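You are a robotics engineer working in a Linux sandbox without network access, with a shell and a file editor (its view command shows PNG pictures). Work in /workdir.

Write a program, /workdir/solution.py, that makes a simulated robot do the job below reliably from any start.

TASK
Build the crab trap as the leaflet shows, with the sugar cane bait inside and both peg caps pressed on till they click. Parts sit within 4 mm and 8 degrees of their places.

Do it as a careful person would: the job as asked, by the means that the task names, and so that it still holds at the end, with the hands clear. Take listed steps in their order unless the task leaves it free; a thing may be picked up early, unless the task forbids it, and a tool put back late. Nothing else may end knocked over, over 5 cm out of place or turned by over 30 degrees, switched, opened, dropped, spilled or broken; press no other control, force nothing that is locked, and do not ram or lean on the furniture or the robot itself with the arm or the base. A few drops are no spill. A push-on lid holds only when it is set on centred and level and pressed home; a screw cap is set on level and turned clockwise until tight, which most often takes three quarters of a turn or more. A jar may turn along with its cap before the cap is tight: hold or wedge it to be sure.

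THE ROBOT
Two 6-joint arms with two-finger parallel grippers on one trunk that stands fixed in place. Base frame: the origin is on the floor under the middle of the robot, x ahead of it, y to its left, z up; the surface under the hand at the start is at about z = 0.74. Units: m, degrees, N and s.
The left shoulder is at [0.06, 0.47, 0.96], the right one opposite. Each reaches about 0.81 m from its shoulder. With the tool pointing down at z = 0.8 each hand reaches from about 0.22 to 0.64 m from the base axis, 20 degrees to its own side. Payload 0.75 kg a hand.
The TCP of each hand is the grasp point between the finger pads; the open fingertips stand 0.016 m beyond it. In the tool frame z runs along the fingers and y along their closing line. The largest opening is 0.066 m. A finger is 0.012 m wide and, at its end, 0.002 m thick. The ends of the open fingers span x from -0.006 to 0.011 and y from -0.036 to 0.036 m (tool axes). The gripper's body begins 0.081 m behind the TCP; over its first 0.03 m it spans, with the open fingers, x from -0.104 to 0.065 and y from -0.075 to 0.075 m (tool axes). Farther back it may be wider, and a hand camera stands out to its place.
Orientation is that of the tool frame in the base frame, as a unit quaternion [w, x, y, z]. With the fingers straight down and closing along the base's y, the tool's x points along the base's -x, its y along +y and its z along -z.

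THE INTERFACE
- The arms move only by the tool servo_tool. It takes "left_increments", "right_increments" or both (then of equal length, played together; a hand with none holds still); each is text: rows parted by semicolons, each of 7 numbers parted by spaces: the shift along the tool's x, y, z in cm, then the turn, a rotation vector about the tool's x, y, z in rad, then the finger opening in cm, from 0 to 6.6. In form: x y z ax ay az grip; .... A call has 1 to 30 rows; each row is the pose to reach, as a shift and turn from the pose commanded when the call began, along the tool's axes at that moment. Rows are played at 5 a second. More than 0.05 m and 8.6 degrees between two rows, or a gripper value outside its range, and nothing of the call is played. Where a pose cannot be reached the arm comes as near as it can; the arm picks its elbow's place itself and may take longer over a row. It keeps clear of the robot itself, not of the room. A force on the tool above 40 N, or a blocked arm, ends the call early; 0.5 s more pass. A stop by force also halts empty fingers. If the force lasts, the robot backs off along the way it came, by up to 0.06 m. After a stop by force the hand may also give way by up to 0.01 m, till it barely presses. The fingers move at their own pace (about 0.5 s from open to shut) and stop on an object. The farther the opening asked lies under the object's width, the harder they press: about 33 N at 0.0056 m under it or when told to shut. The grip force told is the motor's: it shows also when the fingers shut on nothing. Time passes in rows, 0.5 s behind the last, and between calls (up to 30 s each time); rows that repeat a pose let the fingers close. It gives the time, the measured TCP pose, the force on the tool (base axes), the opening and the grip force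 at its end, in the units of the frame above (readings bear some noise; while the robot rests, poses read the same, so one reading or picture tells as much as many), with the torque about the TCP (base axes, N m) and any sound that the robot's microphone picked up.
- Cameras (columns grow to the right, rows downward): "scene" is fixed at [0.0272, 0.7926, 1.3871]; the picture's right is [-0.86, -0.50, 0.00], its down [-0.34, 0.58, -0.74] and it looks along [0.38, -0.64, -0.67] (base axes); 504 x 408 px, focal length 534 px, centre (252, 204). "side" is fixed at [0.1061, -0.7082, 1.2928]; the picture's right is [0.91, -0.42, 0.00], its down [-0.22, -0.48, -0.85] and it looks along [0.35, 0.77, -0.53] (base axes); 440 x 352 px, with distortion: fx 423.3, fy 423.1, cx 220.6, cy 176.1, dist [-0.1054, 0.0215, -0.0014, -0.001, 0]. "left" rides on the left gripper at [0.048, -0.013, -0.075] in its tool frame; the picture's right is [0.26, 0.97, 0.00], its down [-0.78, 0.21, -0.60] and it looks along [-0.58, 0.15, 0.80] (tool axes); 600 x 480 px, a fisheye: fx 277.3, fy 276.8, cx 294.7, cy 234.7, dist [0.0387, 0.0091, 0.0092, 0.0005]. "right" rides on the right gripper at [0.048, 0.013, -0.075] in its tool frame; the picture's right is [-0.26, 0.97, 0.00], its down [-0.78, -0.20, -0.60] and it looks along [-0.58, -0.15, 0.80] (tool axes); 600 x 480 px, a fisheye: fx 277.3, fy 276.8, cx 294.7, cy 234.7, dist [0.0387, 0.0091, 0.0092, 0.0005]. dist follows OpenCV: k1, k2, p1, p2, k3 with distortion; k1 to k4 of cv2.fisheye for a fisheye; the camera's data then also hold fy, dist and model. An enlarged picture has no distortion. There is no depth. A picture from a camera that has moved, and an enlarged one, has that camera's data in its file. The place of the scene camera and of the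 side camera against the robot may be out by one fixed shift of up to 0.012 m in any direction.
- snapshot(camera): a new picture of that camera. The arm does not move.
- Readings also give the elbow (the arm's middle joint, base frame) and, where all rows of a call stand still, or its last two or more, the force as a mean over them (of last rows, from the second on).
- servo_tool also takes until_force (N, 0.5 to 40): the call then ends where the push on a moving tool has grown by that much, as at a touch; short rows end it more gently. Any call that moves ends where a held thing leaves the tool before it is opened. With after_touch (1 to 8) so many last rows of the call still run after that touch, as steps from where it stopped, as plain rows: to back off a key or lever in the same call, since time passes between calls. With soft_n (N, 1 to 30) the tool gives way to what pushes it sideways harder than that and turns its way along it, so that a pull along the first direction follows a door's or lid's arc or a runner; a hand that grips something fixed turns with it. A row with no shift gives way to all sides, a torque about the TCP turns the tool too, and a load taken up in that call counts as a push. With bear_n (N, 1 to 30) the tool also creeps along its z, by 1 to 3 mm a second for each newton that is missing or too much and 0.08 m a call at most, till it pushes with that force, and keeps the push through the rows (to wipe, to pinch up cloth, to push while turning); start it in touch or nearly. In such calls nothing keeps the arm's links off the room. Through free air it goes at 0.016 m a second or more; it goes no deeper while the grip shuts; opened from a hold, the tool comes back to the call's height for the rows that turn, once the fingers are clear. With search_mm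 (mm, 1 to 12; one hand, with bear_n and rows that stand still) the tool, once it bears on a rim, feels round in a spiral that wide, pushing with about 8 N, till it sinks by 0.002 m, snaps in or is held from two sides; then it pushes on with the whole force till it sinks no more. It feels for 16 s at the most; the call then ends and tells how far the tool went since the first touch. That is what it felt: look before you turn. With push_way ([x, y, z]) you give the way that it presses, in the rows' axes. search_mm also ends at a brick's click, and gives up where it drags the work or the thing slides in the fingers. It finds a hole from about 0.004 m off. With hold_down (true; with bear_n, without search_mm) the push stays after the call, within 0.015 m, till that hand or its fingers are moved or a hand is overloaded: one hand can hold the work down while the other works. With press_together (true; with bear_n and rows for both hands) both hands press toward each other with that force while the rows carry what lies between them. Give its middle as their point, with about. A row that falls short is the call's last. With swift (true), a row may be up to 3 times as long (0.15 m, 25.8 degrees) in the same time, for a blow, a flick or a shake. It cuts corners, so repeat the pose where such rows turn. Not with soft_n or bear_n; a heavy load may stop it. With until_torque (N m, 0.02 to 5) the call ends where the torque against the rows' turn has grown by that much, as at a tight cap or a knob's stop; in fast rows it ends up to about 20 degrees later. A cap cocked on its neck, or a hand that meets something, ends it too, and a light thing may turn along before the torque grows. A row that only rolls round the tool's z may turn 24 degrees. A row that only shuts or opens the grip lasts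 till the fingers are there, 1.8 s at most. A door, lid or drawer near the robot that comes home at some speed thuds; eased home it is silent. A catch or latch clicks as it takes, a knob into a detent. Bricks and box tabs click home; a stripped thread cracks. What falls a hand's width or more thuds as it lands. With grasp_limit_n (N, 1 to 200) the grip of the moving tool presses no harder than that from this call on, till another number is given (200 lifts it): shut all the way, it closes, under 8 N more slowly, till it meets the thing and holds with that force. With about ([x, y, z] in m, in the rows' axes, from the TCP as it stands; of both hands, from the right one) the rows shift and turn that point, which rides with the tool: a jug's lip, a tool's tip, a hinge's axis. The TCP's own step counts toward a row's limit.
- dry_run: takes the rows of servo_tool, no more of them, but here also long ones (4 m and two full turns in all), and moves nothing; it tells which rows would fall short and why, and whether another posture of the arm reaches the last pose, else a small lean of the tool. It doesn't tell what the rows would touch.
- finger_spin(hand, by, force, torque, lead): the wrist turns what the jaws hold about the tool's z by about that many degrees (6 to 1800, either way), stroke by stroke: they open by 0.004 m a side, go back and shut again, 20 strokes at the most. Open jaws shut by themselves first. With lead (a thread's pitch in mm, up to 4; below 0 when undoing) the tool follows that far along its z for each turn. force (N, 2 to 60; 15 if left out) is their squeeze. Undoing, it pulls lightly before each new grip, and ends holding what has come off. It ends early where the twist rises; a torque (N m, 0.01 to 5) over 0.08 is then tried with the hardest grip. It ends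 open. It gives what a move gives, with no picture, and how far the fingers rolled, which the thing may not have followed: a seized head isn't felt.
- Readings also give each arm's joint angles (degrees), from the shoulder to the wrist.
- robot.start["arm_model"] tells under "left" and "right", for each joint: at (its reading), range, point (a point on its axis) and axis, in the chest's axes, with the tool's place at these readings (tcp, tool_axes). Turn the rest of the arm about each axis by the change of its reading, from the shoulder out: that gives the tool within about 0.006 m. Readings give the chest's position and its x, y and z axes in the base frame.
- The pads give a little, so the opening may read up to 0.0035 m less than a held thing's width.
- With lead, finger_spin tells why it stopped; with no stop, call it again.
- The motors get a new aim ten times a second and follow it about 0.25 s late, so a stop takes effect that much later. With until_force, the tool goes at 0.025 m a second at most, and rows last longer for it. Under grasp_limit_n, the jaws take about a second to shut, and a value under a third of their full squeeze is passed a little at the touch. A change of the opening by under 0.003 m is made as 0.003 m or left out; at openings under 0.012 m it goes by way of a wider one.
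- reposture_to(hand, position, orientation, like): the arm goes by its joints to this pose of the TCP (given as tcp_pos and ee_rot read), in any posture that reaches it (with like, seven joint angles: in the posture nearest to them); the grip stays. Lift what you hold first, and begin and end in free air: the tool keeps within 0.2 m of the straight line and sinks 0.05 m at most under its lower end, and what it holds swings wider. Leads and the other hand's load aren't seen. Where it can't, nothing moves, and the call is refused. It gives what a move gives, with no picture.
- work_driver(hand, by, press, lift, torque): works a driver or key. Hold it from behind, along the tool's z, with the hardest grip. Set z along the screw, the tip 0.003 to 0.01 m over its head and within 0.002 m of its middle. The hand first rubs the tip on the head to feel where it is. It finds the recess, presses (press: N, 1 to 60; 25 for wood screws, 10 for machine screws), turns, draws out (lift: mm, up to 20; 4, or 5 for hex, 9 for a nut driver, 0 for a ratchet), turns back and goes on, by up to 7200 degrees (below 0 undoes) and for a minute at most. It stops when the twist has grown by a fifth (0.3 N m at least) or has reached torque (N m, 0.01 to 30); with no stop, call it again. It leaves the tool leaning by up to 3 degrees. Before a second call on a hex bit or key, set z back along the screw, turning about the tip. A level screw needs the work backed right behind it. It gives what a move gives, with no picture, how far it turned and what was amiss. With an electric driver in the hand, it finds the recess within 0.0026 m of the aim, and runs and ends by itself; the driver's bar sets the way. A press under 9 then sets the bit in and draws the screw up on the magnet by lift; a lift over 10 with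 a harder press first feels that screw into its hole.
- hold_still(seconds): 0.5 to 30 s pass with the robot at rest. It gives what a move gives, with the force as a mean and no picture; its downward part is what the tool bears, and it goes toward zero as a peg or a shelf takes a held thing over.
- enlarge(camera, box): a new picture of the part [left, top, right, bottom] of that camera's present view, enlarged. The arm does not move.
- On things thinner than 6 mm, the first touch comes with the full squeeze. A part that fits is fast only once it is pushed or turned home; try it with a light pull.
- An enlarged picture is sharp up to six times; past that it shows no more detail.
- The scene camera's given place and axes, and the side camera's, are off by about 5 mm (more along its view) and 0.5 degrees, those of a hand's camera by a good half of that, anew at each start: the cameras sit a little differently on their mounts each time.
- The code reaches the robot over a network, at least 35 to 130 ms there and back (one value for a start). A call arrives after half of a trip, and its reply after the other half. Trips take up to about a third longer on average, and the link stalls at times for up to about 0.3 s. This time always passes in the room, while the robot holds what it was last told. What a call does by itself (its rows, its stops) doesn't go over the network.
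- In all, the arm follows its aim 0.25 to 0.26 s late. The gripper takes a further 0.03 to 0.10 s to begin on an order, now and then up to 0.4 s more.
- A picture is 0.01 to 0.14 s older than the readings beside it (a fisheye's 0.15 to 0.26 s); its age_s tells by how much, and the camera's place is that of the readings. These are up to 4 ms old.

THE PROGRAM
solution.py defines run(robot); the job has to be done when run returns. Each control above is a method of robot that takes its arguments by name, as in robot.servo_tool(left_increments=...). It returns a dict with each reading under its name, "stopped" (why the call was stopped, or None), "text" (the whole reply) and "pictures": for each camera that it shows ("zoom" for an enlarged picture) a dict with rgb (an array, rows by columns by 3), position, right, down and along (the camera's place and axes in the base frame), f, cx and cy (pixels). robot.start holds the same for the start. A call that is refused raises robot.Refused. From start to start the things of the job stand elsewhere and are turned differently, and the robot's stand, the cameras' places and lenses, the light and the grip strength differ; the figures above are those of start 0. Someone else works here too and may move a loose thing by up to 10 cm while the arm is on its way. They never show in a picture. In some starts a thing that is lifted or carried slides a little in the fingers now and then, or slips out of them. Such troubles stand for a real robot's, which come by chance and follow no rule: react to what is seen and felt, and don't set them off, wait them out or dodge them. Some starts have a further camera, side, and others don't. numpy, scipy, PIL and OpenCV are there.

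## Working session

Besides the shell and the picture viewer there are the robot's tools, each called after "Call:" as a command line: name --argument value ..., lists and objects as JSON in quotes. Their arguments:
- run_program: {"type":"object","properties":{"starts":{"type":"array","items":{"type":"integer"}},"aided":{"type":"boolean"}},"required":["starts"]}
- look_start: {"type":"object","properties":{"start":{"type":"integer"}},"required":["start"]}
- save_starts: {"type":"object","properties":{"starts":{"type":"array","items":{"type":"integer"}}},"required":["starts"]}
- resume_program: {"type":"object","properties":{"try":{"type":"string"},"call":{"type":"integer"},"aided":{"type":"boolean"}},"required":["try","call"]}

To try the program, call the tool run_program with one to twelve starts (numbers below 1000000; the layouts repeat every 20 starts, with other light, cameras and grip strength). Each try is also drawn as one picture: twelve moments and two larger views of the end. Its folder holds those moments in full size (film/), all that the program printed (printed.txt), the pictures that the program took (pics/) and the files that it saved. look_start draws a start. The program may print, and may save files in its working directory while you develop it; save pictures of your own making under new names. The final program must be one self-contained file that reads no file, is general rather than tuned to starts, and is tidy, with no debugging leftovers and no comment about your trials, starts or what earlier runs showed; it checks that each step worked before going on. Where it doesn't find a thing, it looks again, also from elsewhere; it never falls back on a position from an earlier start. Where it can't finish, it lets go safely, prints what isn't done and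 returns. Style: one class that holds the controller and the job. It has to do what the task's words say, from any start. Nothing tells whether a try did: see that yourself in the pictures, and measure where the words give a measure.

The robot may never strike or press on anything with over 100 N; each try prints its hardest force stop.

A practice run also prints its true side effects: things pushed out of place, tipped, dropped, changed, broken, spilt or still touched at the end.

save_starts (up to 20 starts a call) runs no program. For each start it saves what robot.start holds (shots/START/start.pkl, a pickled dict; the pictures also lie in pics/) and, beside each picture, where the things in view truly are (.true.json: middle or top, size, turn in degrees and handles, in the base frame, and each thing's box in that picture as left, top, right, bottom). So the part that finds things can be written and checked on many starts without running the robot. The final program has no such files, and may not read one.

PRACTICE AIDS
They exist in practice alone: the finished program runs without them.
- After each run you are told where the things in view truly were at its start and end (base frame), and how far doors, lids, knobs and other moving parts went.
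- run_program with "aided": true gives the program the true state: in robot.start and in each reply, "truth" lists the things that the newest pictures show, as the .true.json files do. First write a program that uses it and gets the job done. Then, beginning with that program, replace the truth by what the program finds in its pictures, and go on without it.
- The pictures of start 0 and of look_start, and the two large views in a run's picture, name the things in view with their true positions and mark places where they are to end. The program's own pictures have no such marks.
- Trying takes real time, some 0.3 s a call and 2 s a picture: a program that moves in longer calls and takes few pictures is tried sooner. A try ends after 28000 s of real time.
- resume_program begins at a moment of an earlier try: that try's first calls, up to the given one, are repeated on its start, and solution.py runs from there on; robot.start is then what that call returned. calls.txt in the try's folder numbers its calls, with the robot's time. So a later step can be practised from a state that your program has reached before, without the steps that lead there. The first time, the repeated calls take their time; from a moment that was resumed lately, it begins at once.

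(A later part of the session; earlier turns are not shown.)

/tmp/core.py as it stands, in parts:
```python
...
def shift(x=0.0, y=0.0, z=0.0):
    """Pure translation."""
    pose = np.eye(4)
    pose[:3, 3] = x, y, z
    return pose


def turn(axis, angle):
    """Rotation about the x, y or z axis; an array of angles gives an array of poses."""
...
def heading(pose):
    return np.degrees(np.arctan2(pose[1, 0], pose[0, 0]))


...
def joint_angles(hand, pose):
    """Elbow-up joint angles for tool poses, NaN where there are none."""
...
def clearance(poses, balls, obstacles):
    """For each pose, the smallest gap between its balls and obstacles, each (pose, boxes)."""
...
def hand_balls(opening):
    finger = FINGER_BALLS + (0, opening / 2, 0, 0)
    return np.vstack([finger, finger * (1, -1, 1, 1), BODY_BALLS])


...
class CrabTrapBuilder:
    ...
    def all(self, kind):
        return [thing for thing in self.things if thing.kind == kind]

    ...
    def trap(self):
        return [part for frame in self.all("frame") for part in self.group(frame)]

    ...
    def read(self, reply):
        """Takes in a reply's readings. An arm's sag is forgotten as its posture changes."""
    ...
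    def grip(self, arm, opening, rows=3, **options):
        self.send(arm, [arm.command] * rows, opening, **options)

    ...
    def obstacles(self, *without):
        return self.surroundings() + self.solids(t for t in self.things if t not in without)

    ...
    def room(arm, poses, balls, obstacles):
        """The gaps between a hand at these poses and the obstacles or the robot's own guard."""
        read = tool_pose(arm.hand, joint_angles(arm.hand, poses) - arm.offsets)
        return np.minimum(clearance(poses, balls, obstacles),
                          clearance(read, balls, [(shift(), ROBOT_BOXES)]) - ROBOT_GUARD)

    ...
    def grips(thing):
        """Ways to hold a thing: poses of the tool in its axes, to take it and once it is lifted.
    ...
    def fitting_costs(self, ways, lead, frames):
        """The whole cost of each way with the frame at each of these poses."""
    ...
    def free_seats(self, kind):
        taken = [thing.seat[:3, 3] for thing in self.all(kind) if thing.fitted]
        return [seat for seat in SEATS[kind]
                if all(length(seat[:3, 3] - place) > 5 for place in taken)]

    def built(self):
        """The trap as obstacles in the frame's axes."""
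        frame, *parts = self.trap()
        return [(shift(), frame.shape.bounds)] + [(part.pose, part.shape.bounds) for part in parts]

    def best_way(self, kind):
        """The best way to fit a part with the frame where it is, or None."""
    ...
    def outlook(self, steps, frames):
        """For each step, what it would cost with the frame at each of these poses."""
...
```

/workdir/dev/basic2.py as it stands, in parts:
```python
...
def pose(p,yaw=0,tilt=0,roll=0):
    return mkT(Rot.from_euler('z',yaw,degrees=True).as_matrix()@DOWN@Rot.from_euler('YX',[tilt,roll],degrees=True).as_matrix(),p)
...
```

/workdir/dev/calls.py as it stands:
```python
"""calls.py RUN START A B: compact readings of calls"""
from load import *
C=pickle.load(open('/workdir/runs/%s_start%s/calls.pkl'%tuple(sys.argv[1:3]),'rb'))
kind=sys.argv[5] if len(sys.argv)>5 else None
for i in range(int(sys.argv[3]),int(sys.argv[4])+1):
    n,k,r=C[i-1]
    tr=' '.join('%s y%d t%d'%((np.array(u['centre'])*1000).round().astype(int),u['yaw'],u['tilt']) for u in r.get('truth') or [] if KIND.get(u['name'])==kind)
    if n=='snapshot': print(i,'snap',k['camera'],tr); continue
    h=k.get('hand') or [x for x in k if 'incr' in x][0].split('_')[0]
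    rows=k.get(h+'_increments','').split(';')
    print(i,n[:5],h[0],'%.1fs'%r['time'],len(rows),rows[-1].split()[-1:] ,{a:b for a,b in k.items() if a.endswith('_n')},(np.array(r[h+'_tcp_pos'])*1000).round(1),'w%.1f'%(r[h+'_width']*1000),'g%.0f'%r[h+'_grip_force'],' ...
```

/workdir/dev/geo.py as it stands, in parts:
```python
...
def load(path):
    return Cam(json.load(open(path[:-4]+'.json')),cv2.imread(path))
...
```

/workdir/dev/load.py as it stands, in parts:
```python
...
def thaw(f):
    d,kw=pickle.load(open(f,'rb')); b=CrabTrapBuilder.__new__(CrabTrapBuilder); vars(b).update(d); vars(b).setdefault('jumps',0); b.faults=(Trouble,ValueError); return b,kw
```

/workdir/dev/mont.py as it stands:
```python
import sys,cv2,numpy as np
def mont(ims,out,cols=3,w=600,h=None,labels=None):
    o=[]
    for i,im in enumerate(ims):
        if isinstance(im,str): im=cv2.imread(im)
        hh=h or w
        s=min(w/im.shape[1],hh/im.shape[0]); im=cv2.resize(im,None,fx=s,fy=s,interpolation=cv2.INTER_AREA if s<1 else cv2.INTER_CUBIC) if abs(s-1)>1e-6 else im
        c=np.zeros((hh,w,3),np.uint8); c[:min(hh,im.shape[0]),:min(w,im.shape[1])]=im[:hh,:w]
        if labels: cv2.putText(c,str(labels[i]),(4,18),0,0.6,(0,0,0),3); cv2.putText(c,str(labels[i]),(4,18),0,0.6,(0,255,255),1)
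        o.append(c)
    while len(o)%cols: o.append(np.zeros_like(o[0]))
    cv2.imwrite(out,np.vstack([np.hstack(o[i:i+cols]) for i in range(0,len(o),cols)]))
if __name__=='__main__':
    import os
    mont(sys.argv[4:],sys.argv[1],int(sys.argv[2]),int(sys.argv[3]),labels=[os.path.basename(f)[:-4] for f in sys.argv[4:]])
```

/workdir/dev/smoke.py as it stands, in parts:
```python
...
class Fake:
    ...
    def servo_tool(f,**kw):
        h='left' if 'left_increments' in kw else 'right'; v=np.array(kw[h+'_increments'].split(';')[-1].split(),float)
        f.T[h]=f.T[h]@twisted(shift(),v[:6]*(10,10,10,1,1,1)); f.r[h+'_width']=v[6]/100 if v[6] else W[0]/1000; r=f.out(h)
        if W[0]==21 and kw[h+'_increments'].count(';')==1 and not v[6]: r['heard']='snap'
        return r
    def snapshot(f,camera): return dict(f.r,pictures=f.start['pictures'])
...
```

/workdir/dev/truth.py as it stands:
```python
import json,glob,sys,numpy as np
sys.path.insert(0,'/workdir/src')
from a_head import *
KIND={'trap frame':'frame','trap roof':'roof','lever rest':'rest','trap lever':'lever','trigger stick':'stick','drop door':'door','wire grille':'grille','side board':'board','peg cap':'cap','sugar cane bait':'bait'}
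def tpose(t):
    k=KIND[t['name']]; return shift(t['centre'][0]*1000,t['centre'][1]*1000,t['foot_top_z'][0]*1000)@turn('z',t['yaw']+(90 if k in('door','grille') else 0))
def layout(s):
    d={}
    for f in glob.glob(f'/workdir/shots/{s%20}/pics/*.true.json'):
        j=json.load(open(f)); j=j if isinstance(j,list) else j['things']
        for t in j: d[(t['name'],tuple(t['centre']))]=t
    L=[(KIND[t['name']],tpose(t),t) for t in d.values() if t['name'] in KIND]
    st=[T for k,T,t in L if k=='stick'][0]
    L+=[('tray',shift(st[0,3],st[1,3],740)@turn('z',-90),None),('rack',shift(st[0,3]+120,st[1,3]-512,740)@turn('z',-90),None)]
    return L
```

View /tmp/m.jpg

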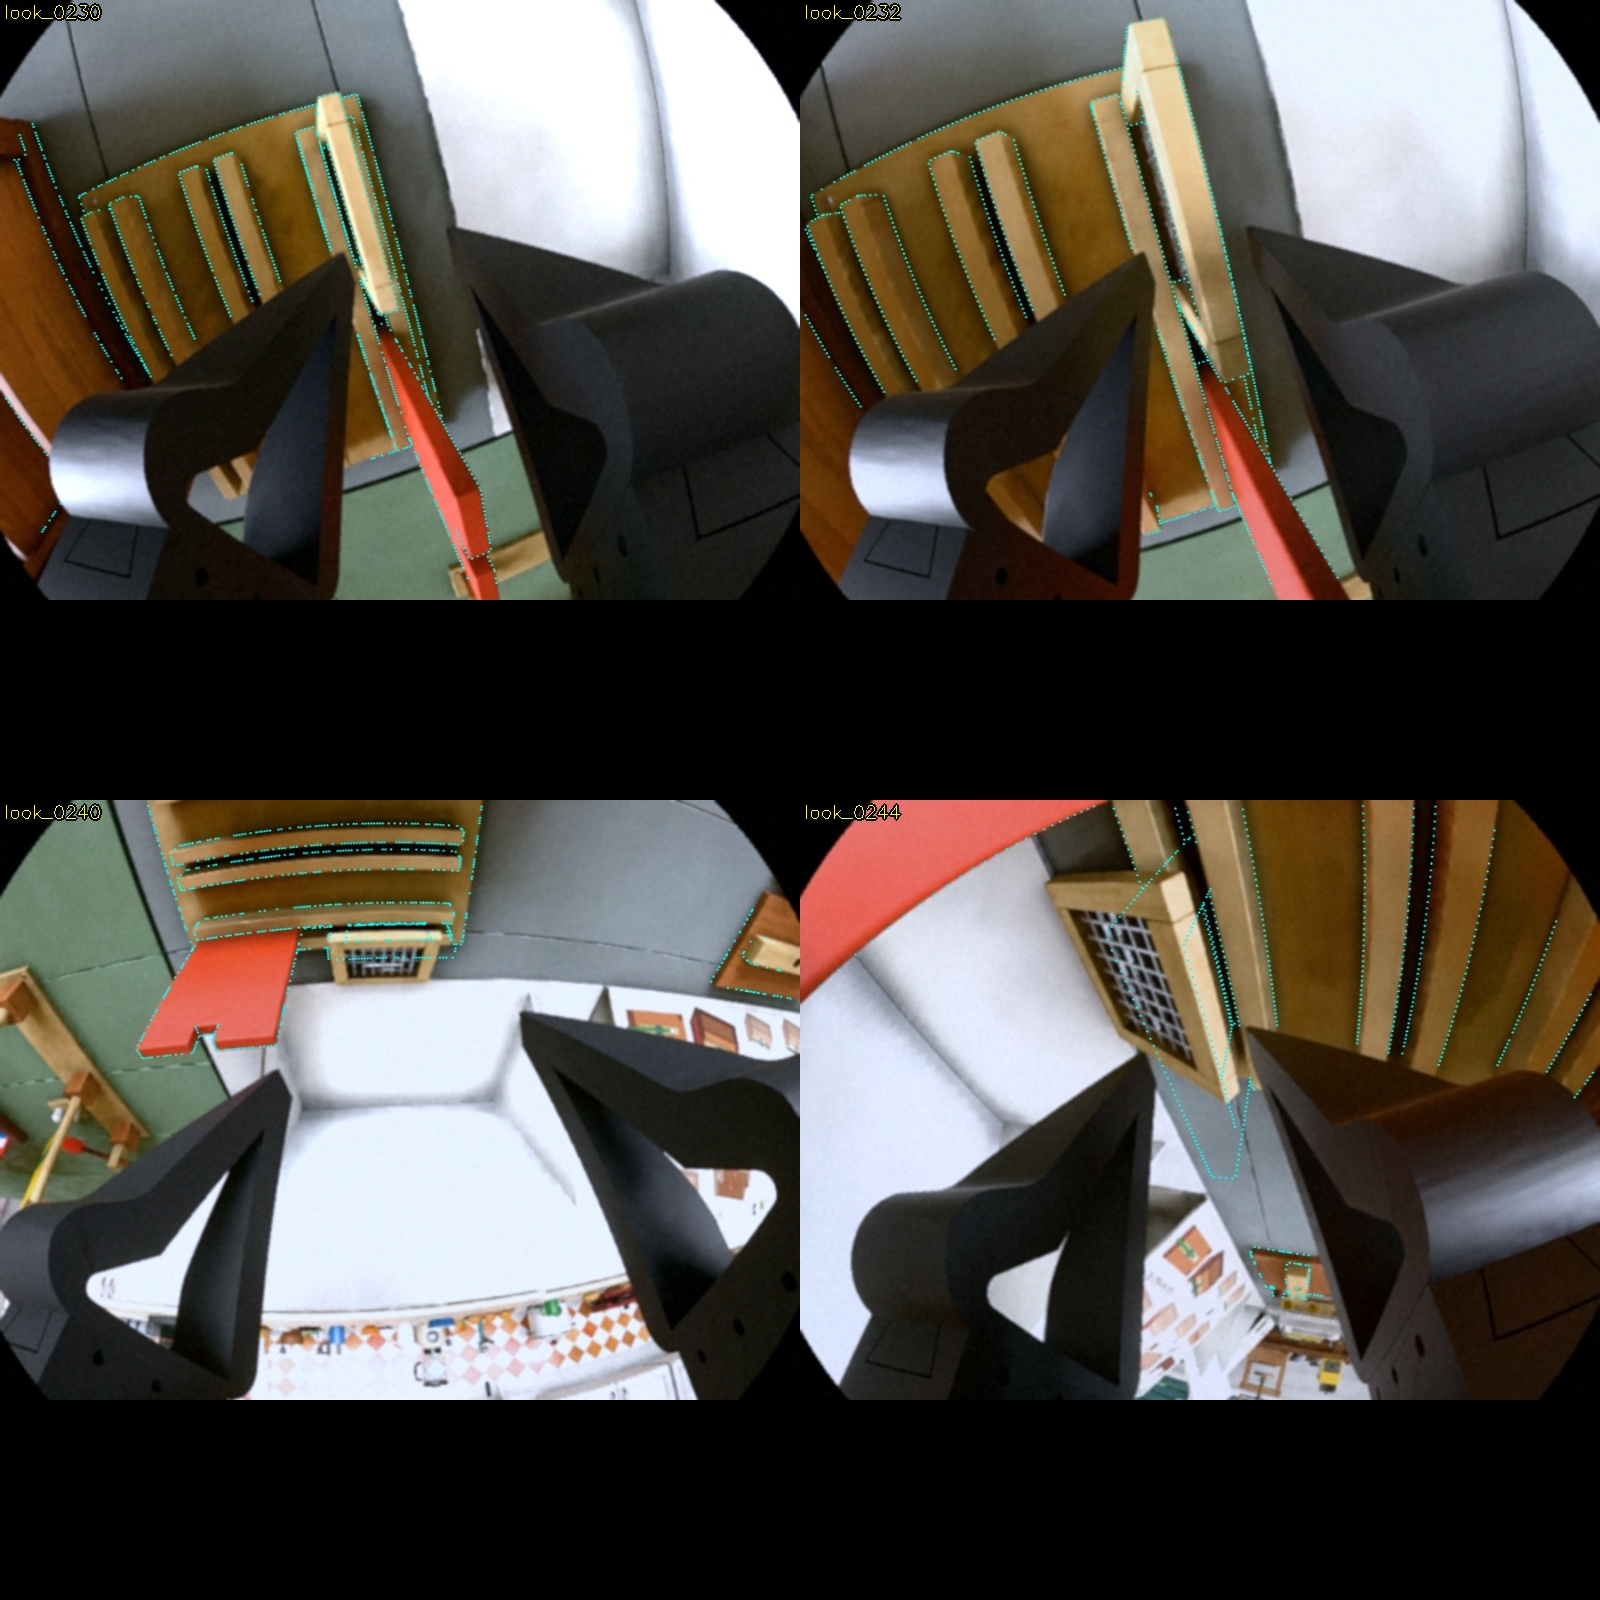

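```bash
cd /workdir; cat > dev/t_lean.py <<'E'
import glob,pickle,re,os,numpy as np,collections
stat=collections.Counter()
for f in sorted(glob.glob('runs/0[2-9][0-9]_*/calls.pkl')):
    d=os.path.dirname(f)
    if int(d[5:8])<26: continue
    try: L=pickle.load(open(f,'rb'))
    except Exception: continue
    ways={int(m[1]):m[2] for m in re.finditer(r'\[(\d+)\] (?:WAY|ASIDE) (\w+)',open(d+'/printed.txt').read())}
    tooks=[int(m[1]) for m in re.finditer(r'\[(\d+)\] took',open(d+'/printed.txt').read())]
    for n in tooks:
        if n>=len(L): continue
        name,kw,out=L[n-1]; g=kw.get('grasp_limit_n'); hand='left' if 'left_increments' in kw else 'right'
        kind=ways[max(k for k in ways if k<=n)] if any(k<=n for k in ways) else '?'
        nxt=L[n][2]; lost='left the tool' in (nxt.get('stopped') or '')
        later=[i for i in range(n+1,min(n+8,len(L))) if 'left the tool' in (L[i][2].get('stopped') or '')]
        stat[kind,g,'lost' if lost else 'later' if later else 'ok']+=1
        if g==8 or lost or later: print(d[5:],n,kind,g,'w %.1f -> %.1f'%(out[hand+'_width']*1e3,nxt[hand+'_width']*1e3),'dz %.0f'%((nxt[hand+'_tcp_pos'][2]-out[hand+'_tcp_pos'][2])*1e3),(nxt.get('stopped') or '')[:18],'LATER' if later else '')
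print(sorted(stat.items(),key=str))
E
python3 dev/t_lean.py
```

```text
027_start83 379 lever 8 w 12.2 -> 11.3 dz 36  
027_start84 385 rest 8 w 27.8 -> 27.8 dz 36  
027_start86 192 grille 8 w 8.0 -> 7.1 dz 35  
028_start106 78 board 200 w 7.0 -> 0.0 dz 36 stopped in row 6 ( 
028_start106 199 grille 8 w 7.6 -> 7.0 dz 38  
028_start106 373 rest 8 w 28.0 -> 28.0 dz 36  
028_start82 177 grille 8 w 7.2 -> 7.2 dz 36  LATER
028_start88 186 grille 8 w 7.8 -> 7.2 dz 35  
028_start93 327 rest 8 w 28.1 -> 28.1 dz 36  
028_start95 210 grille 8 w 10.7 -> 7.1 dz 39  
028_start95 373 door 8 w 8.2 -> 7.3 dz 31  
028_start97 357 lever 200 w 10.7 -> 10.7 dz 37  LATER
028_start98 193 grille 8 w 7.7 -> 7.4 dz 35  
031_start102 251 grille 8 w 7.8 -> 7.3 dz 37  
031_start103 454 lever 8 w 12.0 -> 11.5 dz 36  
031_start108 266 grille 8 w 8.1 -> 7.4 dz 35  
031_start108 578 rest 8 w 27.9 -> 27.9 dz 35  
032_start108 247 grille 8 w 7.6 -> 7.3 dz 35  
032_start120 213 roof 200 w 27.3 -> 0.0 dz 35 stopped in row 6 ( 
032_start124 373 rest 8 w 28.3 -> 28.3 dz 36  
032_start126 283 grille 8 w 7.7 -> 7.3 dz 35  
032_start127 395 rest 8 w 28.2 -> 27.8 dz 34  
032_start129 372 rest 8 w 27.8 -> 27.8 dz 35  
032_start135 197 grille 8 w 10.8 -> 7.0 dz 35  
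032_start135 402 door 8 w 8.0 -> 7.2 dz 33  
033_start113 357 rest 8 w 28.1 -> 28.1 dz 35  
033_start126 388 grille 8 w 7.3 -> 7.0 dz 36  
033_start135 343 grille 8 w 11.8 -> 7.6 dz 35  
033_start135 503 door 8 w 8.8 -> 7.2 dz 33  
033_start143 525 lever 8 w 12.2 -> 11.2 dz 35  
033_start144 382 rest 8 w 27.7 -> 27.7 dz 36  
033_start148 469 grille 8 w 7.4 -> 7.1 dz 35  
033_start152 234 roof 200 w 27.5 -> 27.5 dz 33  LATER
036_start161 58 bait 8 w 23.0 -> 23.0 dz 36  
037_start146 207 grille 8 w 8.3 -> 7.4 dz 35  
037_start146 412 rest 8 w 27.8 -> 27.8 dz 36  
037_start147 372 rest 8 w 27.8 -> 27.8 dz 35  
037_start148 209 grille 8 w 7.4 -> 7.1 dz 37  
037_start149 375 rest 8 w 28.0 -> 27.8 dz 36  
037_start153 404 rest 8 w 27.6 -> 27.6 dz 37  
037_start166 231 grille 8 w 8.0 -> 7.1 dz 36  
037_start168 213 grille 8 w 7.7 -> 7.3 dz 36  
037_start175 201 grille 8 w 10.7 -> 6.9 dz 37  
037_start175 357 door 8 w 8.0 -> 7.3 dz 33  
038_start156 454 lever 8 w 12.0 -> 11.4 dz 37  
038_start162 237 grille 8 w 8.1 -> 7.3 dz 38  
038_start163 450 lever 8 w 11.7 -> 11.7 dz 35  
038_start164 364 rest 8 w 27.8 -> 27.8 dz 36  
038_start165 264 roof 200 w 27.5 -> 27.5 dz 32  LATER
038_start167 419 rest 8 w 27.7 -> 27.7 dz 36  
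038_start172 235 roof 200 w 27.6 -> 0.0 dz 36 stopped in row 7 ( 
040_start150 323 door 8 w 8.1 -> 7.5 dz 36  
040_start150 367 rest 8 w 27.8 -> 27.8 dz 36  
040_start155 234 grille 8 w 11.0 -> 0.0 dz 37 stopped in row 6 ( 
040_start210 318 door 8 w 8.3 -> 7.4 dz 36  
040_start210 356 rest 8 w 27.7 -> 27.5 dz 36  
040_start227 363 rest 8 w 27.7 -> 27.7 dz 36  
040_start229 381 rest 8 w 27.6 -> 27.6 dz 35  
040_start240 324 door 8 w 9.0 -> 7.1 dz 34  
[(('bait', 200, 'ok'), 104), (('bait', 8, 'ok'), 1), (('board', 200, 'lost'), 1), (('board', 200, 'ok'), 159), (('cap', 200, 'ok'), 172), (('door', 200, 'ok'), 66), (('door', 8, 'ok'), 7), (('grille', 200, 'ok'), 55), (('grille', 8, 'later'), 1), (('grille', 8, 'lost'), 1), (('grille', 8, 'ok'), 19), (('lever', 200, 'later'), 1), (('lever', 200, 'ok'), 74), (('lever', 8, 'ok'), 5), (('rest', 200, 'ok'), 61), (('rest', 8, 'ok'), 19), (('roof', 200, 'later'), 2), (('roof', 200, 'lost'), 2), (('roof', 200, 'ok'), 73), (('stick', 200, 'ok'), 74)]
```

```bash
cd /workdir; grep -h "ROUTE\|dragged\|WAY" runs/040_start239/printed.txt | cut -c1-130 | sed -n '1,16p;50,90p'; cat dev/load.py; python3 dev/calls.py 040 239 395 402 | cut -c1-200
```

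```text
[15] WAY bait left 1 grip [3 0 38] [0 0 -1]
[47] ROUTE 12 [332 14.1] 4.42
[70]   dragged [386 76] 69 astray 8 twist -0.3 [-0.4 0.2] F [9 11 -4]
[72]   dragged [368 78] 57 astray 22 twist -3.6 [0 0.3] F [8 8 -4]
[74]   dragged [359 68] 40 astray 20 twist -6.0 [0.2 0.3] F [2 5 -6]
[76]   dragged [360 46] 30 astray 14 twist -5.8 [0.1 0.2] F [4 13 -4]
[78]   dragged [345 13] 11 astray 3 twist -4.1 [-0.3 0.3] F [5 5 -4]
[80]   dragged [335 15] 4 astray 3 twist -3.4 [-0.5 0.4] F [0 -9 1]
[84] WAY board right 2 grip [60 0 66] [-0.09 0 -1]
[134] WAY board right 2 grip [-60 0 66] [0.17 0 -0.98]
[188] WAY grille right 1 grip [-3 0 73] [0 0 -1]
[238] WAY roof left 2 grip [3 0 28] [0 0 -1]
[271] WAY cap left 3 grip [2 3 20] [0 0 -1]
[304] WAY cap left 4 grip [-1 0 21] [-0.25 -0.07 -0.97]
[335] ROUTE 2 [322.1 25.9] 4.04
[344]   dragged [334 13] 4 astray 18 twist -1.0 [-0.3 0.5] F [-4 -12 1]
[534]   dragged [336 13] 4 astray 17 twist -1.0 [0.1 0.2] F [-11 -18 0]
[538] ROUTE 2 [324.1 25.2] 4.57
[545]   dragged [337 13] 5 astray 17 twist -1.0 [-0.9 0.1] F [-11 -18 -1]
[549] ROUTE 5 [336.6 37.2] -11.39
[558]   dragged [356 20] -4 astray 8 twist -0.1 [0.2 -0.2] F [-17 15 0]
[560]   dragged [355 26] -2 astray 41 twist -6.9 [-1.1 0.3] F [-3 9 0]
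[564] ROUTE 3 [330.8 26.1] -10.15
[573]   dragged [342 12] -10 astray 19 twist -0.7 [-0.5 0.3] F [12 8 -4]
[577] ROUTE 3 [318.1 23.6] -2.28
[585]   dragged [340 18] -7 astray 32 twist 2.2 [-0.6 -0.3] F [18 12 -2]
[589] ROUTE 3 [328.1 29.2] -7.37
[596]   dragged [338 17] -7 astray 16 twist -0.6 [-0.7 0.1] F [15 11 -2]
[600] ROUTE 3 [326.4 28.6] -7.28
[607]   dragged [336 15] -7 astray 17 twist -0.7 [-0.1 0.3] F [16 9 -3]
[613] ROUTE 3 [324.4 27.2] -7.37
[620]   dragged [334 15] -7 astray 16 twist -0.7 [-0.2 0.4] F [16 11 -2]
[624] ROUTE 1 [334.1 14.7] -7.36
[624] WAY door right 7 grip [1 0 108] [-0.5 0 -0.87]
[660] WAY rest left 1 grip [-2 0 54] [-0.09 0 -1]
[698] WAY lever left 2 grip [10 0 19] [0.17 0 -0.98]
[738] WAY stick left 2 grip [0 3 118] [0 0 -1]
import sys,types,glob
sys.path.insert(0,'/workdir/dev')
import numpy as np, cv2, pickle, json, time
np.set_printoptions(suppress=True,linewidth=180,precision=2)
src=''.join(open(f).read() for f in sorted(glob.glob('/workdir/src/[a-y]_*.py')))
open('/tmp/core.py','w').write(src); sys.path.insert(0,'/tmp')
from core import *
import core
from truth import layout,tpose,KIND
from mont import mont
def pic(f):
    d=json.load(open(f[:-4]+'.json')); d={k:np.array(v) if isinstance(v,list) else v for k,v in d.items()}; d['rgb']=cv2.imread(f)[...,::-1].copy(); return d
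def start(s): return pickle.load(open(f'/workdir/shots/{s}/start.pkl','rb'))
def draw(b,view,z=1):
    im=cv2.resize(np.clip(view.image*1.2,0,255).astype(np.uint8)[...,::-1],None,fx=z,fy=z,interpolation=cv2.INTER_CUBIC)
    for t in b.things:
        P=b.outline(view,[t],b.where(t))[0]
        for u in project(view,apply(inverse(b.where(view.arm.camera)),P)): cv2.circle(im,tuple((((u+.5)*z-.5)*16).astype(int)),int(9*z**.5),(255,255,0),-1,cv2.LINE_AA,4)
    return im
def thaw(f):
    d,kw=pickle.load(open(f,'rb')); b=CrabTrapBuilder.__new__(CrabTrapBuilder); vars(b).update(d); vars(b).setdefault('jumps',0); b.faults=(Trouble,ValueError); return b,kw
395 servo r 537.9s 7 ['4.30000'] {} [451.7 -15.9 867.6] w42.9 g0 F [2. 2. 3.]  
396 snap right [ 621 -117  873] y90 t0 [297 600 757] y-90 t0 [350 600 757] y-90 t0 [403 600 757] y-90 t0
397 servo r 539.8s 4 ['0.00000'] {'grasp_limit_n': 200} [451.3 -16.  867. ] w24.0 g25 F [9. 8. 7.]  
398 servo r 541.6s 6 ['0.00000'] {} [451.  -15.  867.1] w24.0 g25 F [ -6. -14.  -1.]  
399 snap right [ 621 -117  873] y90 t0 [297 600 757] y-90 t0 [350 600 757] y-90 t0 [403 600 757] y-90 t0
400 servo r 542.7s 1 ['0.00000'] {} [450.8 -15.4 866.9] w24.0 g25 F [-2. -2. -2.]  
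401 servo r 544.0s 3 ['3.60000'] {} [450.8 -15.8 868.8] w35.9 g0 F [ -8. -10.  -1.]  
402 servo r 546.4s 9 ['3.60000'] {} [451.2 -16.4 920.7] w35.9 g0 F [-8. -9. -1.]  
```

```bash
cd /workdir; ls runs/040_start239/*.pkl | tr '\n' ' '; cat > /tmp/t1.py <<'E'
import sys; sys.path.insert(0,'/workdir/dev')
from load import *
b,kw=thaw('/workdir/runs/040_start239/step_0335.pkl')
fr=b.all('frame')[0]; print(fr.pose[:2,3],heading(fr.pose),[a.offsets for a in b.arms])
door=b.all('door')[0]
ways=b.ways(door,b.grips(door),b.free_seats('door'),b.built())
c=b.fitting_costs(ways,129,fr.pose[None])[0]
print(len(ways),np.sort(c)[:5]); w=b.best_way('door'); print(w and w.cost)
for w in ways[:14]:
    T=fr.pose@w.tool; print(w.arm.hand,'%.1f'%w.cost,w.grip[:3,2],joint_angles(w.arm.hand,T),joint_angles(w.arm.hand,shift(z=129)@T))
b,kw=thaw('/workdir/runs/040_start239/step_0047.pkl')
for p in[(332,14.1,4.42),(335,15,4),(334,13,4),(334,15,-7)]:
    print(p,b.outlook(kw['steps'],(shift(p[0],p[1],740)@turn('z',p[2]))[None]).ravel())
E
python3 /tmp/t1.py
```

```text
runs/040_start239/calls.pkl runs/040_start239/fits.pkl runs/040_start239/looks.pkl runs/040_start239/start.pkl runs/040_start239/step_0015.pkl runs/040_start239/step_0047.pkl runs/040_start239/step_0134.pkl runs/040_start239/step_0188.pkl runs/040_start239/step_0238.pkl runs/040_start239/step_0271.pkl runs/040_start239/step_0304.pkl runs/040_start239/step_0335.pkl runs/040_start239/step_0471.pkl runs/040_start239/step_0613.pkl runs/040_start239/step_0660.pkl runs/040_start239/step_0698.pkl runs/040_start239/step_0738.pkl runs/040_start239/trouble_0469.pkl runs/040_start239/trouble_0611.pkl [334.06  13.86] 4.0376012067038705 [array([ 0.18, -0.05, -0.31, -1.29,  0.27,  0.38]), array([-0.06,  0.09, -0.19, -1.43,  1.77,  2.88])]
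160 [5.98 6.22 6.37 6.55 7.42]
None
right 3.7 [ 0.  0. -1.] [52.03   nan   nan   nan   nan   nan] [52.03   nan   nan   nan   nan   nan]
right 3.7 [ 0.  0. -1.] [51.66   nan   nan   nan   nan   nan] [51.66   nan   nan   nan   nan   nan]
right 4.0 [ 0.09 -0.   -1.  ] [50.52   nan   nan   nan   nan   nan] [50.52   nan   nan   nan   nan   nan]
right 4.0 [ 0.09 -0.   -1.  ] [53.12   nan   nan   nan   nan   nan] [53.12   nan   nan   nan   nan   nan]
right 4.0 [-0.09  0.   -1.  ] [50.9  nan  nan  nan  nan  nan] [50.9  nan  nan  nan  nan  nan]
right 4.0 [-0.09  0.   -1.  ] [52.76   nan   nan   nan   nan   nan] [52.76   nan   nan   nan   nan   nan]
right 4.2 [ 0.  0. -1.] [52.03   nan   nan   nan   nan   nan] [52.03   nan   nan   nan   nan   nan]
right 4.2 [ 0.  0. -1.] [51.66   nan   nan   nan   nan   nan] [51.66   nan   nan   nan   nan   nan]
right 4.3 [ 0.17 -0.   -0.98] [ 49.33  66.35  17.21   7.03  89.31 135.65] [49.33   nan   nan   nan   nan   nan]
right 4.3 [ 0.17 -0.   -0.98] [54.14   nan   nan   nan   nan   nan] [54.14   nan   nan   nan   nan   nan]
right 4.3 [-0.17  0.   -0.98] [49.73   nan   nan   nan   nan   nan] [49.73   nan   nan   nan   nan   nan]
right 4.3 [-0.17  0.   -0.98] [53.81   nan   nan   nan   nan   nan] [53.81   nan   nan   nan   nan   nan]
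right 4.4 [-0.09  0.   -1.  ] [50.52   nan   nan   nan   nan   nan] [50.52   nan   nan   nan   nan   nan]
right 4.4 [-0.09  0.   -1.  ] [53.12   nan   nan   nan   nan   nan] [53.12   nan   nan   nan   nan   nan]
(332, 14.1, 4.42) [1.9  2.28 0.7  1.68 3.09 4.27 6.23 0.9  1.63 2.13]
(335, 15, 4) [2.03 2.28 0.7  1.68 3.09 4.27 6.28 0.9  1.62 2.12]
(334, 13, 4) [1.92 2.28 0.7  1.68 3.09 4.27 6.26 0.9  1.62 2.13]
(334, 15, -7) [3.65 2.19 0.69 1.62 3.12 4.27 5.57 0.84 1.57 2.06]
```

```bash
cd /workdir; cat > /tmp/t1.py <<'E'
import sys; sys.path.insert(0,'/workdir/dev')
from load import *
b,kw=thaw('/workdir/runs/040_start239/step_0335.pkl')
fr=b.all('frame')[0]
door=b.all('door')[0]
ways=b.ways(door,b.grips(door),b.free_seats('door'),b.built())
c=b.fitting_costs(ways,129,fr.pose[None])[0]
ob=b.obstacles(door,*b.trap())
for i in np.argsort(c)[:np.isfinite(c).sum()]:
    w=ways[i]; T=fr.pose@w.tool; balls=hand_balls(16)
    print(w.arm.hand,'%.1f'%c[i],w.grip[:3,3],w.grip[:3,2],T[:3,2],[b.room(w.arm,(shift(z=l)@T)[None],balls,ob).round(0) for l in(0,64,139)],[int(clearance(T[None],balls,[o])[0]) for o in ob],joint_angles(w.arm.hand,shift(z=129)@T).round())
print([t.kind for t in b.things if t is not door and t not in b.trap()])
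E
python3 /tmp/t1.py
```

```text
right 6.0 [  1.4   -0.   108.43] [-0.5   0.   -0.87] [-0.04  0.5  -0.87] [array([25.]), array([-6.]), array([46.])] [60, 60, 60, 24, 41, 60, 60, 60, 60, 60, 60, 60] [ 45.  46.  37.  23.  78. -50.]
right 6.2 [  2.13  -0.   108.27] [-0.57  0.   -0.82] [-0.04  0.57 -0.82] [array([26.]), array([-4.]), array([45.])] [60, 60, 60, 25, 40, 60, 60, 60, 60, 60, 60, 60] [ 44.  42.  46.  28.  71. -55.]
right 6.4 [ -1.4    0.   108.43] [ 0.5   0.   -0.87] [-0.04  0.5  -0.87] [array([25.]), array([-6.]), array([46.])] [60, 60, 60, 24, 41, 60, 60, 60, 60, 60, 60, 60] [ 45.  46.  37.  23.  78. -50.]
right 6.5 [ -2.13   0.   108.27] [ 0.57  0.   -0.82] [-0.04  0.57 -0.82] [array([26.]), array([-4.]), array([45.])] [60, 60, 60, 25, 40, 60, 60, 60, 60, 60, 60, 60] [ 44.  42.  46.  28.  71. -55.]
right 7.4 [ -6.6    0.   105.43] [ 0.5  -0.   -0.87] [-0.04  0.5  -0.87] [array([28.]), array([-6.]), array([45.])] [60, 60, 60, 27, 39, 60, 60, 60, 60, 60, 60, 60] [ 44.  44.  40.  23.  76. 129.]
right 7.5 [  2.84  -0.   108.06] [-0.64  0.   -0.77] [-0.05  0.64 -0.77] [array([28.]), array([-6.]), array([42.])] [60, 60, 60, 27, 38, 60, 60, 60, 60, 60, 60, 60] [ 42.  39.  53.  34.  65. -60.]
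right 7.6 [  1.4   -1.17 108.35] [-0.5   0.12 -0.86] [-0.04  0.5  -0.87] [array([25.]), array([-6.]), array([46.])] [60, 60, 60, 24, 41, 60, 60, 60, 60, 60, 60, 60] [ 45.  46.  37.  23.  78. -50.]
right 7.7 [  6.6    0.   105.43] [-0.5   0.   -0.87] [-0.04  0.5  -0.87] [array([28.]), array([-6.]), array([45.])] [60, 60, 60, 27, 39, 60, 60, 60, 60, 60, 60, 60] [ 44.  44.  40.  23.  76. 129.]
right 7.8 [ -2.84   0.   108.06] [ 0.64  0.   -0.77] [-0.05  0.64 -0.77] [array([28.]), array([-6.]), array([42.])] [60, 60, 60, 27, 38, 60, 60, 60, 60, 60, 60, 60] [ 42.  39.  53.  34.  65. -60.]
right 7.9 [ -6.1    0.   105.98] [ 0.42 -0.   -0.91] [-0.03  0.42 -0.91] [array([27.]), array([-6.]), array([46.])] [60, 60, 60, 26, 40, 60, 60, 60, 60, 60, 60, 60] [ 46.  50.  28.  18.  85. 133.]
right 8.1 [  6.1    0.   105.98] [-0.42  0.   -0.91] [-0.03  0.42 -0.91] [array([27.]), array([-6.]), array([46.])] [60, 60, 60, 26, 40, 60, 60, 60, 60, 60, 60, 60] [ 46.  50.  28.  18.  85. 133.]
right 8.9 [ -7.05   0.   104.83] [ 0.57 -0.   -0.82] [-0.04  0.57 -0.82] [array([30.]), array([-7.]), array([40.])] [60, 60, 60, 29, 37, 60, 60, 60, 60, 60, 60, 60] [ 43.  41.  48.  28.  70. 124.]
right 9.0 [  7.05   0.   104.83] [-0.57  0.   -0.82] [-0.04  0.57 -0.82] [array([30.]), array([-7.]), array([40.])] [60, 60, 60, 29, 37, 60, 60, 60, 60, 60, 60, 60] [ 43.  41.  48.  28.  70. 124.]
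['tray', 'lever', 'stick', 'rest', 'rack']
```

```bash
cd /workdir; sed -n 231,236p runs/040_start155/calls.txt; python3 - <<'E'
import pickle
L=pickle.load(open('/workdir/runs/040_start155/calls.pkl','rb'))
a,b=L[233][1],L[234][1]
print(a); print(b)
open('/workdir/solution.py','w').write(f'''
def run(robot):
    a={a!r}
    b={b!r}
    a['grasp_limit_n']=16
    for kw in (a,b):
        r=robot.servo_tool(**kw); print(r['stopped'],r['right_width'],r['right_grip_force'],r['right_tcp_pos'],r['right_force'])
    r=robot.hold_still(seconds=2); print(r['stopped'],r['right_width'])
    robot.snapshot(camera='right')
''')
E
```

```text
231 327.7 s servo_tool
232 327.9 s snapshot
233 328.9 s servo_tool
234 331.3 s servo_tool
235 333.4 s servo_tool
236 334.6 s servo_tool
{'right_increments': '-0.00000 0.00000 0.00000 -0.00000 -0.00000 0.00000 0.00000; -0.00000 0.00000 0.00000 -0.00000 -0.00000 0.00000 0.00000; -0.00000 0.00000 0.00000 -0.00000 -0.00000 0.00000 0.00000; -0.00000 0.00000 0.00000 -0.00000 -0.00000 0.00000 0.00000', 'grasp_limit_n': 8}
{'right_increments': '1.00811 1.29160 -2.62032 -0.03313 0.01749 -0.00620 0.00000; 1.21977 1.52775 -3.42662 -0.03336 0.01708 -0.00659 0.00000; 1.44593 1.75420 -4.23225 -0.03332 0.01708 -0.00710 0.00000; 1.62496 1.92514 -4.85184 -0.03318 0.01728 -0.00778 0.00000; 1.71559 2.01009 -5.16190 -0.03302 0.01753 -0.00857 0.00000; 1.71559 2.01009 -5.16190 -0.03302 0.01753 -0.00857 0.00000; 1.71559 2.01009 -5.16190 -0.03302 0.01753 -0.00857 0.00000'}
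```

Call:
resume_program --try "040_start155" --call 233

```text
start 155: the program ran to its end; ended at 336 s after 4 calls; force stops 0; side effects: wtrap grille is still touched; picture: runs/041_start155/film.png
truly, at the start (base frame, m): trap frame middle [0.511, 0.091, 0.806], turned 163.0 degrees; sugar cane bait middle [0.521, 0.246, 0.76], turned 48.0 degrees; side board middle [0.488, -0.135, 0.785], turned -90.0 degrees; side board middle [0.55, -0.135, 0.785], turned -90.0 degrees; wire grille middle [0.612, -0.077, 0.785], turned 0.0 degrees; trap roof middle [0.587, 0.409, 0.753], turned -89.0 degrees; drop door middle [0.612, -0.193, 0.818], turned 0.0 degrees; lever rest middle [0.38, 0.543, 0.771], turned -70.0 degrees; trap lever middle [0.486, 0.419, 0.764], turned -90.0 degrees; trigger stick middle [0.43, 0.377, 0.807], turned -90.0 degrees; peg cap middle [0.625, 0.555, 0.75], turned 21.0 degrees; peg cap middle [0.377, 0.49, 0.75], turned -29.0 degrees
truly, at the end (base frame, m): trap frame middle [0.394, -0.09, 0.806], turned -85.0 degrees; sugar cane bait middle [0.388, -0.028, 0.776], turned 124.0 degrees; side board middle [0.346, -0.094, 0.793], turned -86.0 degrees; side board middle [0.44, -0.086, 0.793], turned -86.0 degrees; wire grille middle [0.606, -0.072, 0.8], turned 1.0 degrees; trap roof middle [0.587, 0.409, 0.753], turned -89.0 degrees; drop door middle [0.612, -0.193, 0.818], turned 0.0 degrees; lever rest middle [0.38, 0.543, 0.771], turned -70.0 degrees; trap lever middle [0.486, 0.419, 0.764], turned -90.0 degrees; trigger stick middle [0.43, 0.377, 0.807], turned -90.0 degrees; peg cap middle [0.625, 0.555, 0.75], turned 21.0 degrees; peg cap middle [0.377, 0.49, 0.75], turned -29.0 degrees; hummingbird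 feeder leaflet middle [0.771, -0.067, 0.873], turned 90.0 degrees; perch ring middle [0.972, -0.177, 0.75], turned 90.0 degrees; brass thumb nut middle [0.447, 0.65, 0.757], turned -90.0 degrees; mainsail middle [0.666, -0.527, 0.851], turned 90.0 degrees
None 0.0099 17.1 [0.6088, -0.0981, 0.8216] [-0.4, -0.1, 5.0]
None 0.0076 18.8 [0.5975, -0.0883, 0.8411] [-2.8, 1.7, -13.4]
None 0.0076
```

```bash
cd /workdir; python3 - <<'E'
import pickle
L=pickle.load(open('/workdir/runs/040_start155/calls.pkl','rb'))
a,b=L[233][1],L[234][1]
open('/workdir/solution.py','w').write(f'''
def run(robot):
    a={a!r}
    b={b!r}
    a['grasp_limit_n']=8
    r=robot.servo_tool(**a); print(r['stopped'],r['right_width'],r['right_grip_force'],r['right_tcp_pos'],r['right_force'])
    rows=['0.8 1.0 -1.9 -0.033 0.0175 -0.006 0']+['0.1 0.1 -0.36 0 0 0 0']*13
    for row in rows:
        r=robot.servo_tool(right_increments=row); print(r['stopped'],r['right_width'],r['right_grip_force'],r['right_tcp_pos'],r['right_force'])
        if r['stopped']: break
''')
E
```

```text
(no output)
```

Call:
resume_program --try "040_start155" --call 233

```text
start 155: the program ran to its end; ended at 343 s after 15 calls; force stops 0; side effects: wtrap grille is still touched; picture: runs/042_start155/film.png
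truly, at the start (base frame, m): trap frame middle [0.511, 0.091, 0.806], turned 163.0 degrees; sugar cane bait middle [0.521, 0.246, 0.76], turned 48.0 degrees; side board middle [0.488, -0.135, 0.785], turned -90.0 degrees; side board middle [0.55, -0.135, 0.785], turned -90.0 degrees; wire grille middle [0.612, -0.077, 0.785], turned 0.0 degrees; trap roof middle [0.587, 0.409, 0.753], turned -89.0 degrees; drop door middle [0.612, -0.193, 0.818], turned 0.0 degrees; lever rest middle [0.38, 0.543, 0.771], turned -70.0 degrees; trap lever middle [0.486, 0.419, 0.764], turned -90.0 degrees; trigger stick middle [0.43, 0.377, 0.807], turned -90.0 degrees; peg cap middle [0.625, 0.555, 0.75], turned 21.0 degrees; peg cap middle [0.377, 0.49, 0.75], turned -29.0 degrees
truly, at the end (base frame, m): trap frame middle [0.394, -0.09, 0.806], turned -85.0 degrees; sugar cane bait middle [0.388, -0.028, 0.776], turned 124.0 degrees; side board middle [0.346, -0.094, 0.793], turned -86.0 degrees; side board middle [0.44, -0.086, 0.793], turned -86.0 degrees; wire grille middle [0.615, -0.079, 0.833], turned 0.0 degrees; trap roof middle [0.587, 0.409, 0.753], turned -89.0 degrees; drop door middle [0.612, -0.193, 0.818], turned 0.0 degrees; lever rest middle [0.38, 0.543, 0.771], turned -70.0 degrees; trap lever middle [0.486, 0.419, 0.764], turned -90.0 degrees; trigger stick middle [0.43, 0.377, 0.807], turned -90.0 degrees; peg cap middle [0.625, 0.555, 0.75], turned 21.0 degrees; peg cap middle [0.377, 0.49, 0.75], turned -29.0 degrees; hummingbird feeder leaflet middle [0.771, -0.067, 0.873], turned 90.0 degrees; perch ring middle [0.972, -0.177, 0.75], turned 90.0 degrees; brass thumb nut middle [0.447, 0.65, 0.757], turned -90.0 degrees; mainsail middle [0.666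, -0.527, 0.851], turned 90.0 degrees
None 0.011 8.2 [0.6102, -0.0981, 0.8222] [3.2, 1.9, 4.4]
None 0.0106 6.8 [0.6085, -0.0975, 0.8237] [17.5, 10.8, -2.7]
None 0.0103 5.1 [0.6074, -0.0972, 0.825] [7.6, 5.5, -5.1]
None 0.0091 17.0 [0.6054, -0.0961, 0.8277] [12.2, 8.8, -3.9]
None 0.0084 15.6 [0.6032, -0.0955, 0.8278] [-0.8, 1.3, -6.6]
None 0.0084 14.4 [0.6015, -0.0948, 0.8289] [0.7, 1.7, -9.5]
None 0.008 13.3 [0.601, -0.093, 0.8315] [-0.1, 1.3, -8.5]
None 0.008 13.2 [0.6, -0.0921, 0.8335] [-0.5, 2.0, -9.8]
None 0.0076 13.0 [0.5994, -0.0918, 0.8346] [6.6, 7.3, -12.3]
None 0.0072 11.5 [0.6054, -0.0963, 0.8538] [0.1, 0.3, -5.3]
None 0.0072 11.8 [0.6065, -0.0978, 0.8566] [-0.7, -1.1, -3.7]
None 0.0072 11.5 [0.6066, -0.0977, 0.8617] [4.9, 2.5, -4.7]
None 0.0072 11.5 [0.6062, -0.0981, 0.8645] [0.1, 0.2, -3.7]
None 0.0072 11.3 [0.6059, -0.098, 0.868] [0.2, -0.2, -4.3]
None 0.0072 12.0 [0.6061, -0.0982, 0.8717] [-0.1, 0.2, -5.3]
```

```bash
cd /workdir; cat > /tmp/mkv.py <<'E'
import pickle,sys,numpy as np
L=pickle.load(open('/workdir/runs/040_start155/calls.pkl','rb'))
a,b=L[233][1],L[234][1]
R=np.array([[float(x) for x in r.split()] for r in b['right_increments'].split(';')])
pace=float(sys.argv[1]); d=(R[-1]-R[0])/27.3
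rows=[R[-1]-d*(36-h) for h in np.r_[np.arange(pace,36,pace),36,36,36]]
b2={'right_increments':'; '.join(' '.join('%.5f'%x for x in r) for r in rows)} if pace<10 else b
open('/workdir/solution.py','w').write(f'''
def run(robot):
    a={a!r}
    b={b2!r}
    for kw in (a,b):
        r=robot.servo_tool(**kw); print(r['stopped'],r['right_width'],r['right_grip_force'],r['right_tcp_pos'],r['right_force'])
    r=robot.hold_still(seconds=2); print(r['stopped'],r['right_width'])
''')
E
python3 /tmp/mkv.py 3
```

```text
(no output)
```

Call:
resume_program --try "040_start155" --call 233

```text
start 155: the program ran to its end; ended at 337 s after 3 calls; force stops 0; side effects: none; picture: runs/043_start155/film.png
truly, at the start (base frame, m): trap frame middle [0.511, 0.091, 0.806], turned 163.0 degrees; sugar cane bait middle [0.521, 0.246, 0.76], turned 48.0 degrees; side board middle [0.488, -0.135, 0.785], turned -90.0 degrees; side board middle [0.55, -0.135, 0.785], turned -90.0 degrees; wire grille middle [0.612, -0.077, 0.785], turned 0.0 degrees; trap roof middle [0.587, 0.409, 0.753], turned -89.0 degrees; drop door middle [0.612, -0.193, 0.818], turned 0.0 degrees; lever rest middle [0.38, 0.543, 0.771], turned -70.0 degrees; trap lever middle [0.486, 0.419, 0.764], turned -90.0 degrees; trigger stick middle [0.43, 0.377, 0.807], turned -90.0 degrees; peg cap middle [0.625, 0.555, 0.75], turned 21.0 degrees; peg cap middle [0.377, 0.49, 0.75], turned -29.0 degrees
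truly, at the end (base frame, m): trap frame middle [0.394, -0.09, 0.806], turned -85.0 degrees; sugar cane bait middle [0.388, -0.028, 0.776], turned 124.0 degrees; side board middle [0.346, -0.094, 0.793], turned -86.0 degrees; side board middle [0.44, -0.086, 0.793], turned -86.0 degrees; wire grille middle [0.648, -0.084, 0.761], turned 0.0 degrees; trap roof middle [0.587, 0.409, 0.753], turned -89.0 degrees; drop door middle [0.615, -0.193, 0.818], turned 0.0 degrees; lever rest middle [0.38, 0.543, 0.771], turned -70.0 degrees; trap lever middle [0.486, 0.419, 0.764], turned -90.0 degrees; trigger stick middle [0.43, 0.377, 0.807], turned -90.0 degrees; peg cap middle [0.625, 0.555, 0.75], turned 21.0 degrees; peg cap middle [0.377, 0.49, 0.75], turned -29.0 degrees; hummingbird feeder leaflet middle [0.771, -0.067, 0.873], turned 90.0 degrees; perch ring middle [0.972, -0.177, 0.75], turned 90.0 degrees; brass thumb nut middle [0.447, 0.65, 0.757], turned -90.0 degrees; mainsail middle [0.666, -0.527, 0.851], turned 90.0 degrees
None 0.011 8.2 [0.6102, -0.0981, 0.8222] [3.2, 1.9, 4.4]
stopped in row 11 (right hand): the held thing left the tool; the commanded pose is now the measured one 0.0 26.0 [0.6096, -0.0955, 0.8557] [7.1, 4.3, 1.6]
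None 0.0
```

```bash
cd /workdir; cat dev/again.py; ls dev; cat dev/m6.py 2>/dev/null | head -40
```

```text
"""Replays a recorded run offline: again(run) gives a builder whose robot answers from the record."""
from load import *
class End(Exception): pass
class Tape:
    class Refused(Exception): pass
    def __init__(s,run,upto=10**9):
        s.d=d=f'/workdir/runs/{run}'; s.C=pickle.load(open(d+'/calls.pkl','rb')); s.n=0; s.upto=upto
        k=int(run.split('start')[1])
        s.files=sorted((f for f in glob.glob(d+'/pics/*.png') if f.endswith(('left.png','right.png')) and '/000_' not in f),key=lambda f:int(f.split('/')[-1].split('_')[0]))
        s.shot={i+1:f for i,f in zip([i for i,c in enumerate(s.C) if c[0]=='snapshot'],s.files)}
        try: s.start=pickle.load(open(d+'/start.pkl','rb'))
        except OSError: s.start=dict(s.C[0][2])
        s.start['pictures']={h:pic(f'{d}/pics/000_{h}.png') for h in HANDS}
    def __getattr__(s,name):
        def call(**kw):
            if s.n>=min(s.upto,len(s.C)): raise End()
            n,k,r=s.C[s.n]; s.n+=1
            if n!=name: raise End('diverged at %d'%s.n)
            if n=='snapshot': r={**r,'pictures':{k['camera']:pic(s.shot[s.n])}}
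            return r
        return call
def view_at(b,run,n):
    """the view of call n, with the arm's readings of that time"""
    t=Tape(run); b.read(next(r for name,k,r in t.C[:n][::-1] if name!='snapshot'))
    return b.view(b.arms[HANDS.index(t.C[n-1][1]['camera'])],pic(t.shot[n]))
L.sh
again.py
basic.py
basic2.py
c0.py
cad.py
calls.py
data6.py
ed.py
errs.py
final.py
finger.pkl
finger0.py
finger1.py
fit6.pkl
fit6.py
fr2.py
fric.py
geo.py
harness.py
jl.py
kin.py
kp.py
load.py
m1.py
m10.py
m11.py
m2.py
m3.py
m4.py
m5.py
m6.py
m7.py
m8.py
m9.py
mk.sh
mont.py
p.sh
parts.py
reach.py
replay.py
s.sh
showlog.py
smoke.py
sum.py
survey.py
t_bait.py
t_base.py
t_bevel.py
t_body.py
t_crease.py
t_crop.py
t_find.py
t_find.sh
t_hit.py
t_hole.py
t_lean.py
t_near.py
t_paint.py
t_plan.py
t_plan.sh
t_replay.py
t_rival.py
t_spot.py
t_stiff.py
t_survey.py
t_track.py
t_wb.py
tmp.pkl
truth.py
world.py
def main(b):
    b.note=lambda *a:None
    for a in b.arms: b.calibrate_mount(b.view(a,b.robot.start['pictures'][a.hand]))
    for k,x,y in((1,310,-250),(1,380,-120),(1,250,-380),(0,310,50),(0,310,330),(0,380,200),(0,250,480)):
        b.travel(b.arms[k],shift(x,y,1060)@turn('y',-15)@DOWN); b.view(b.arms[k])
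```

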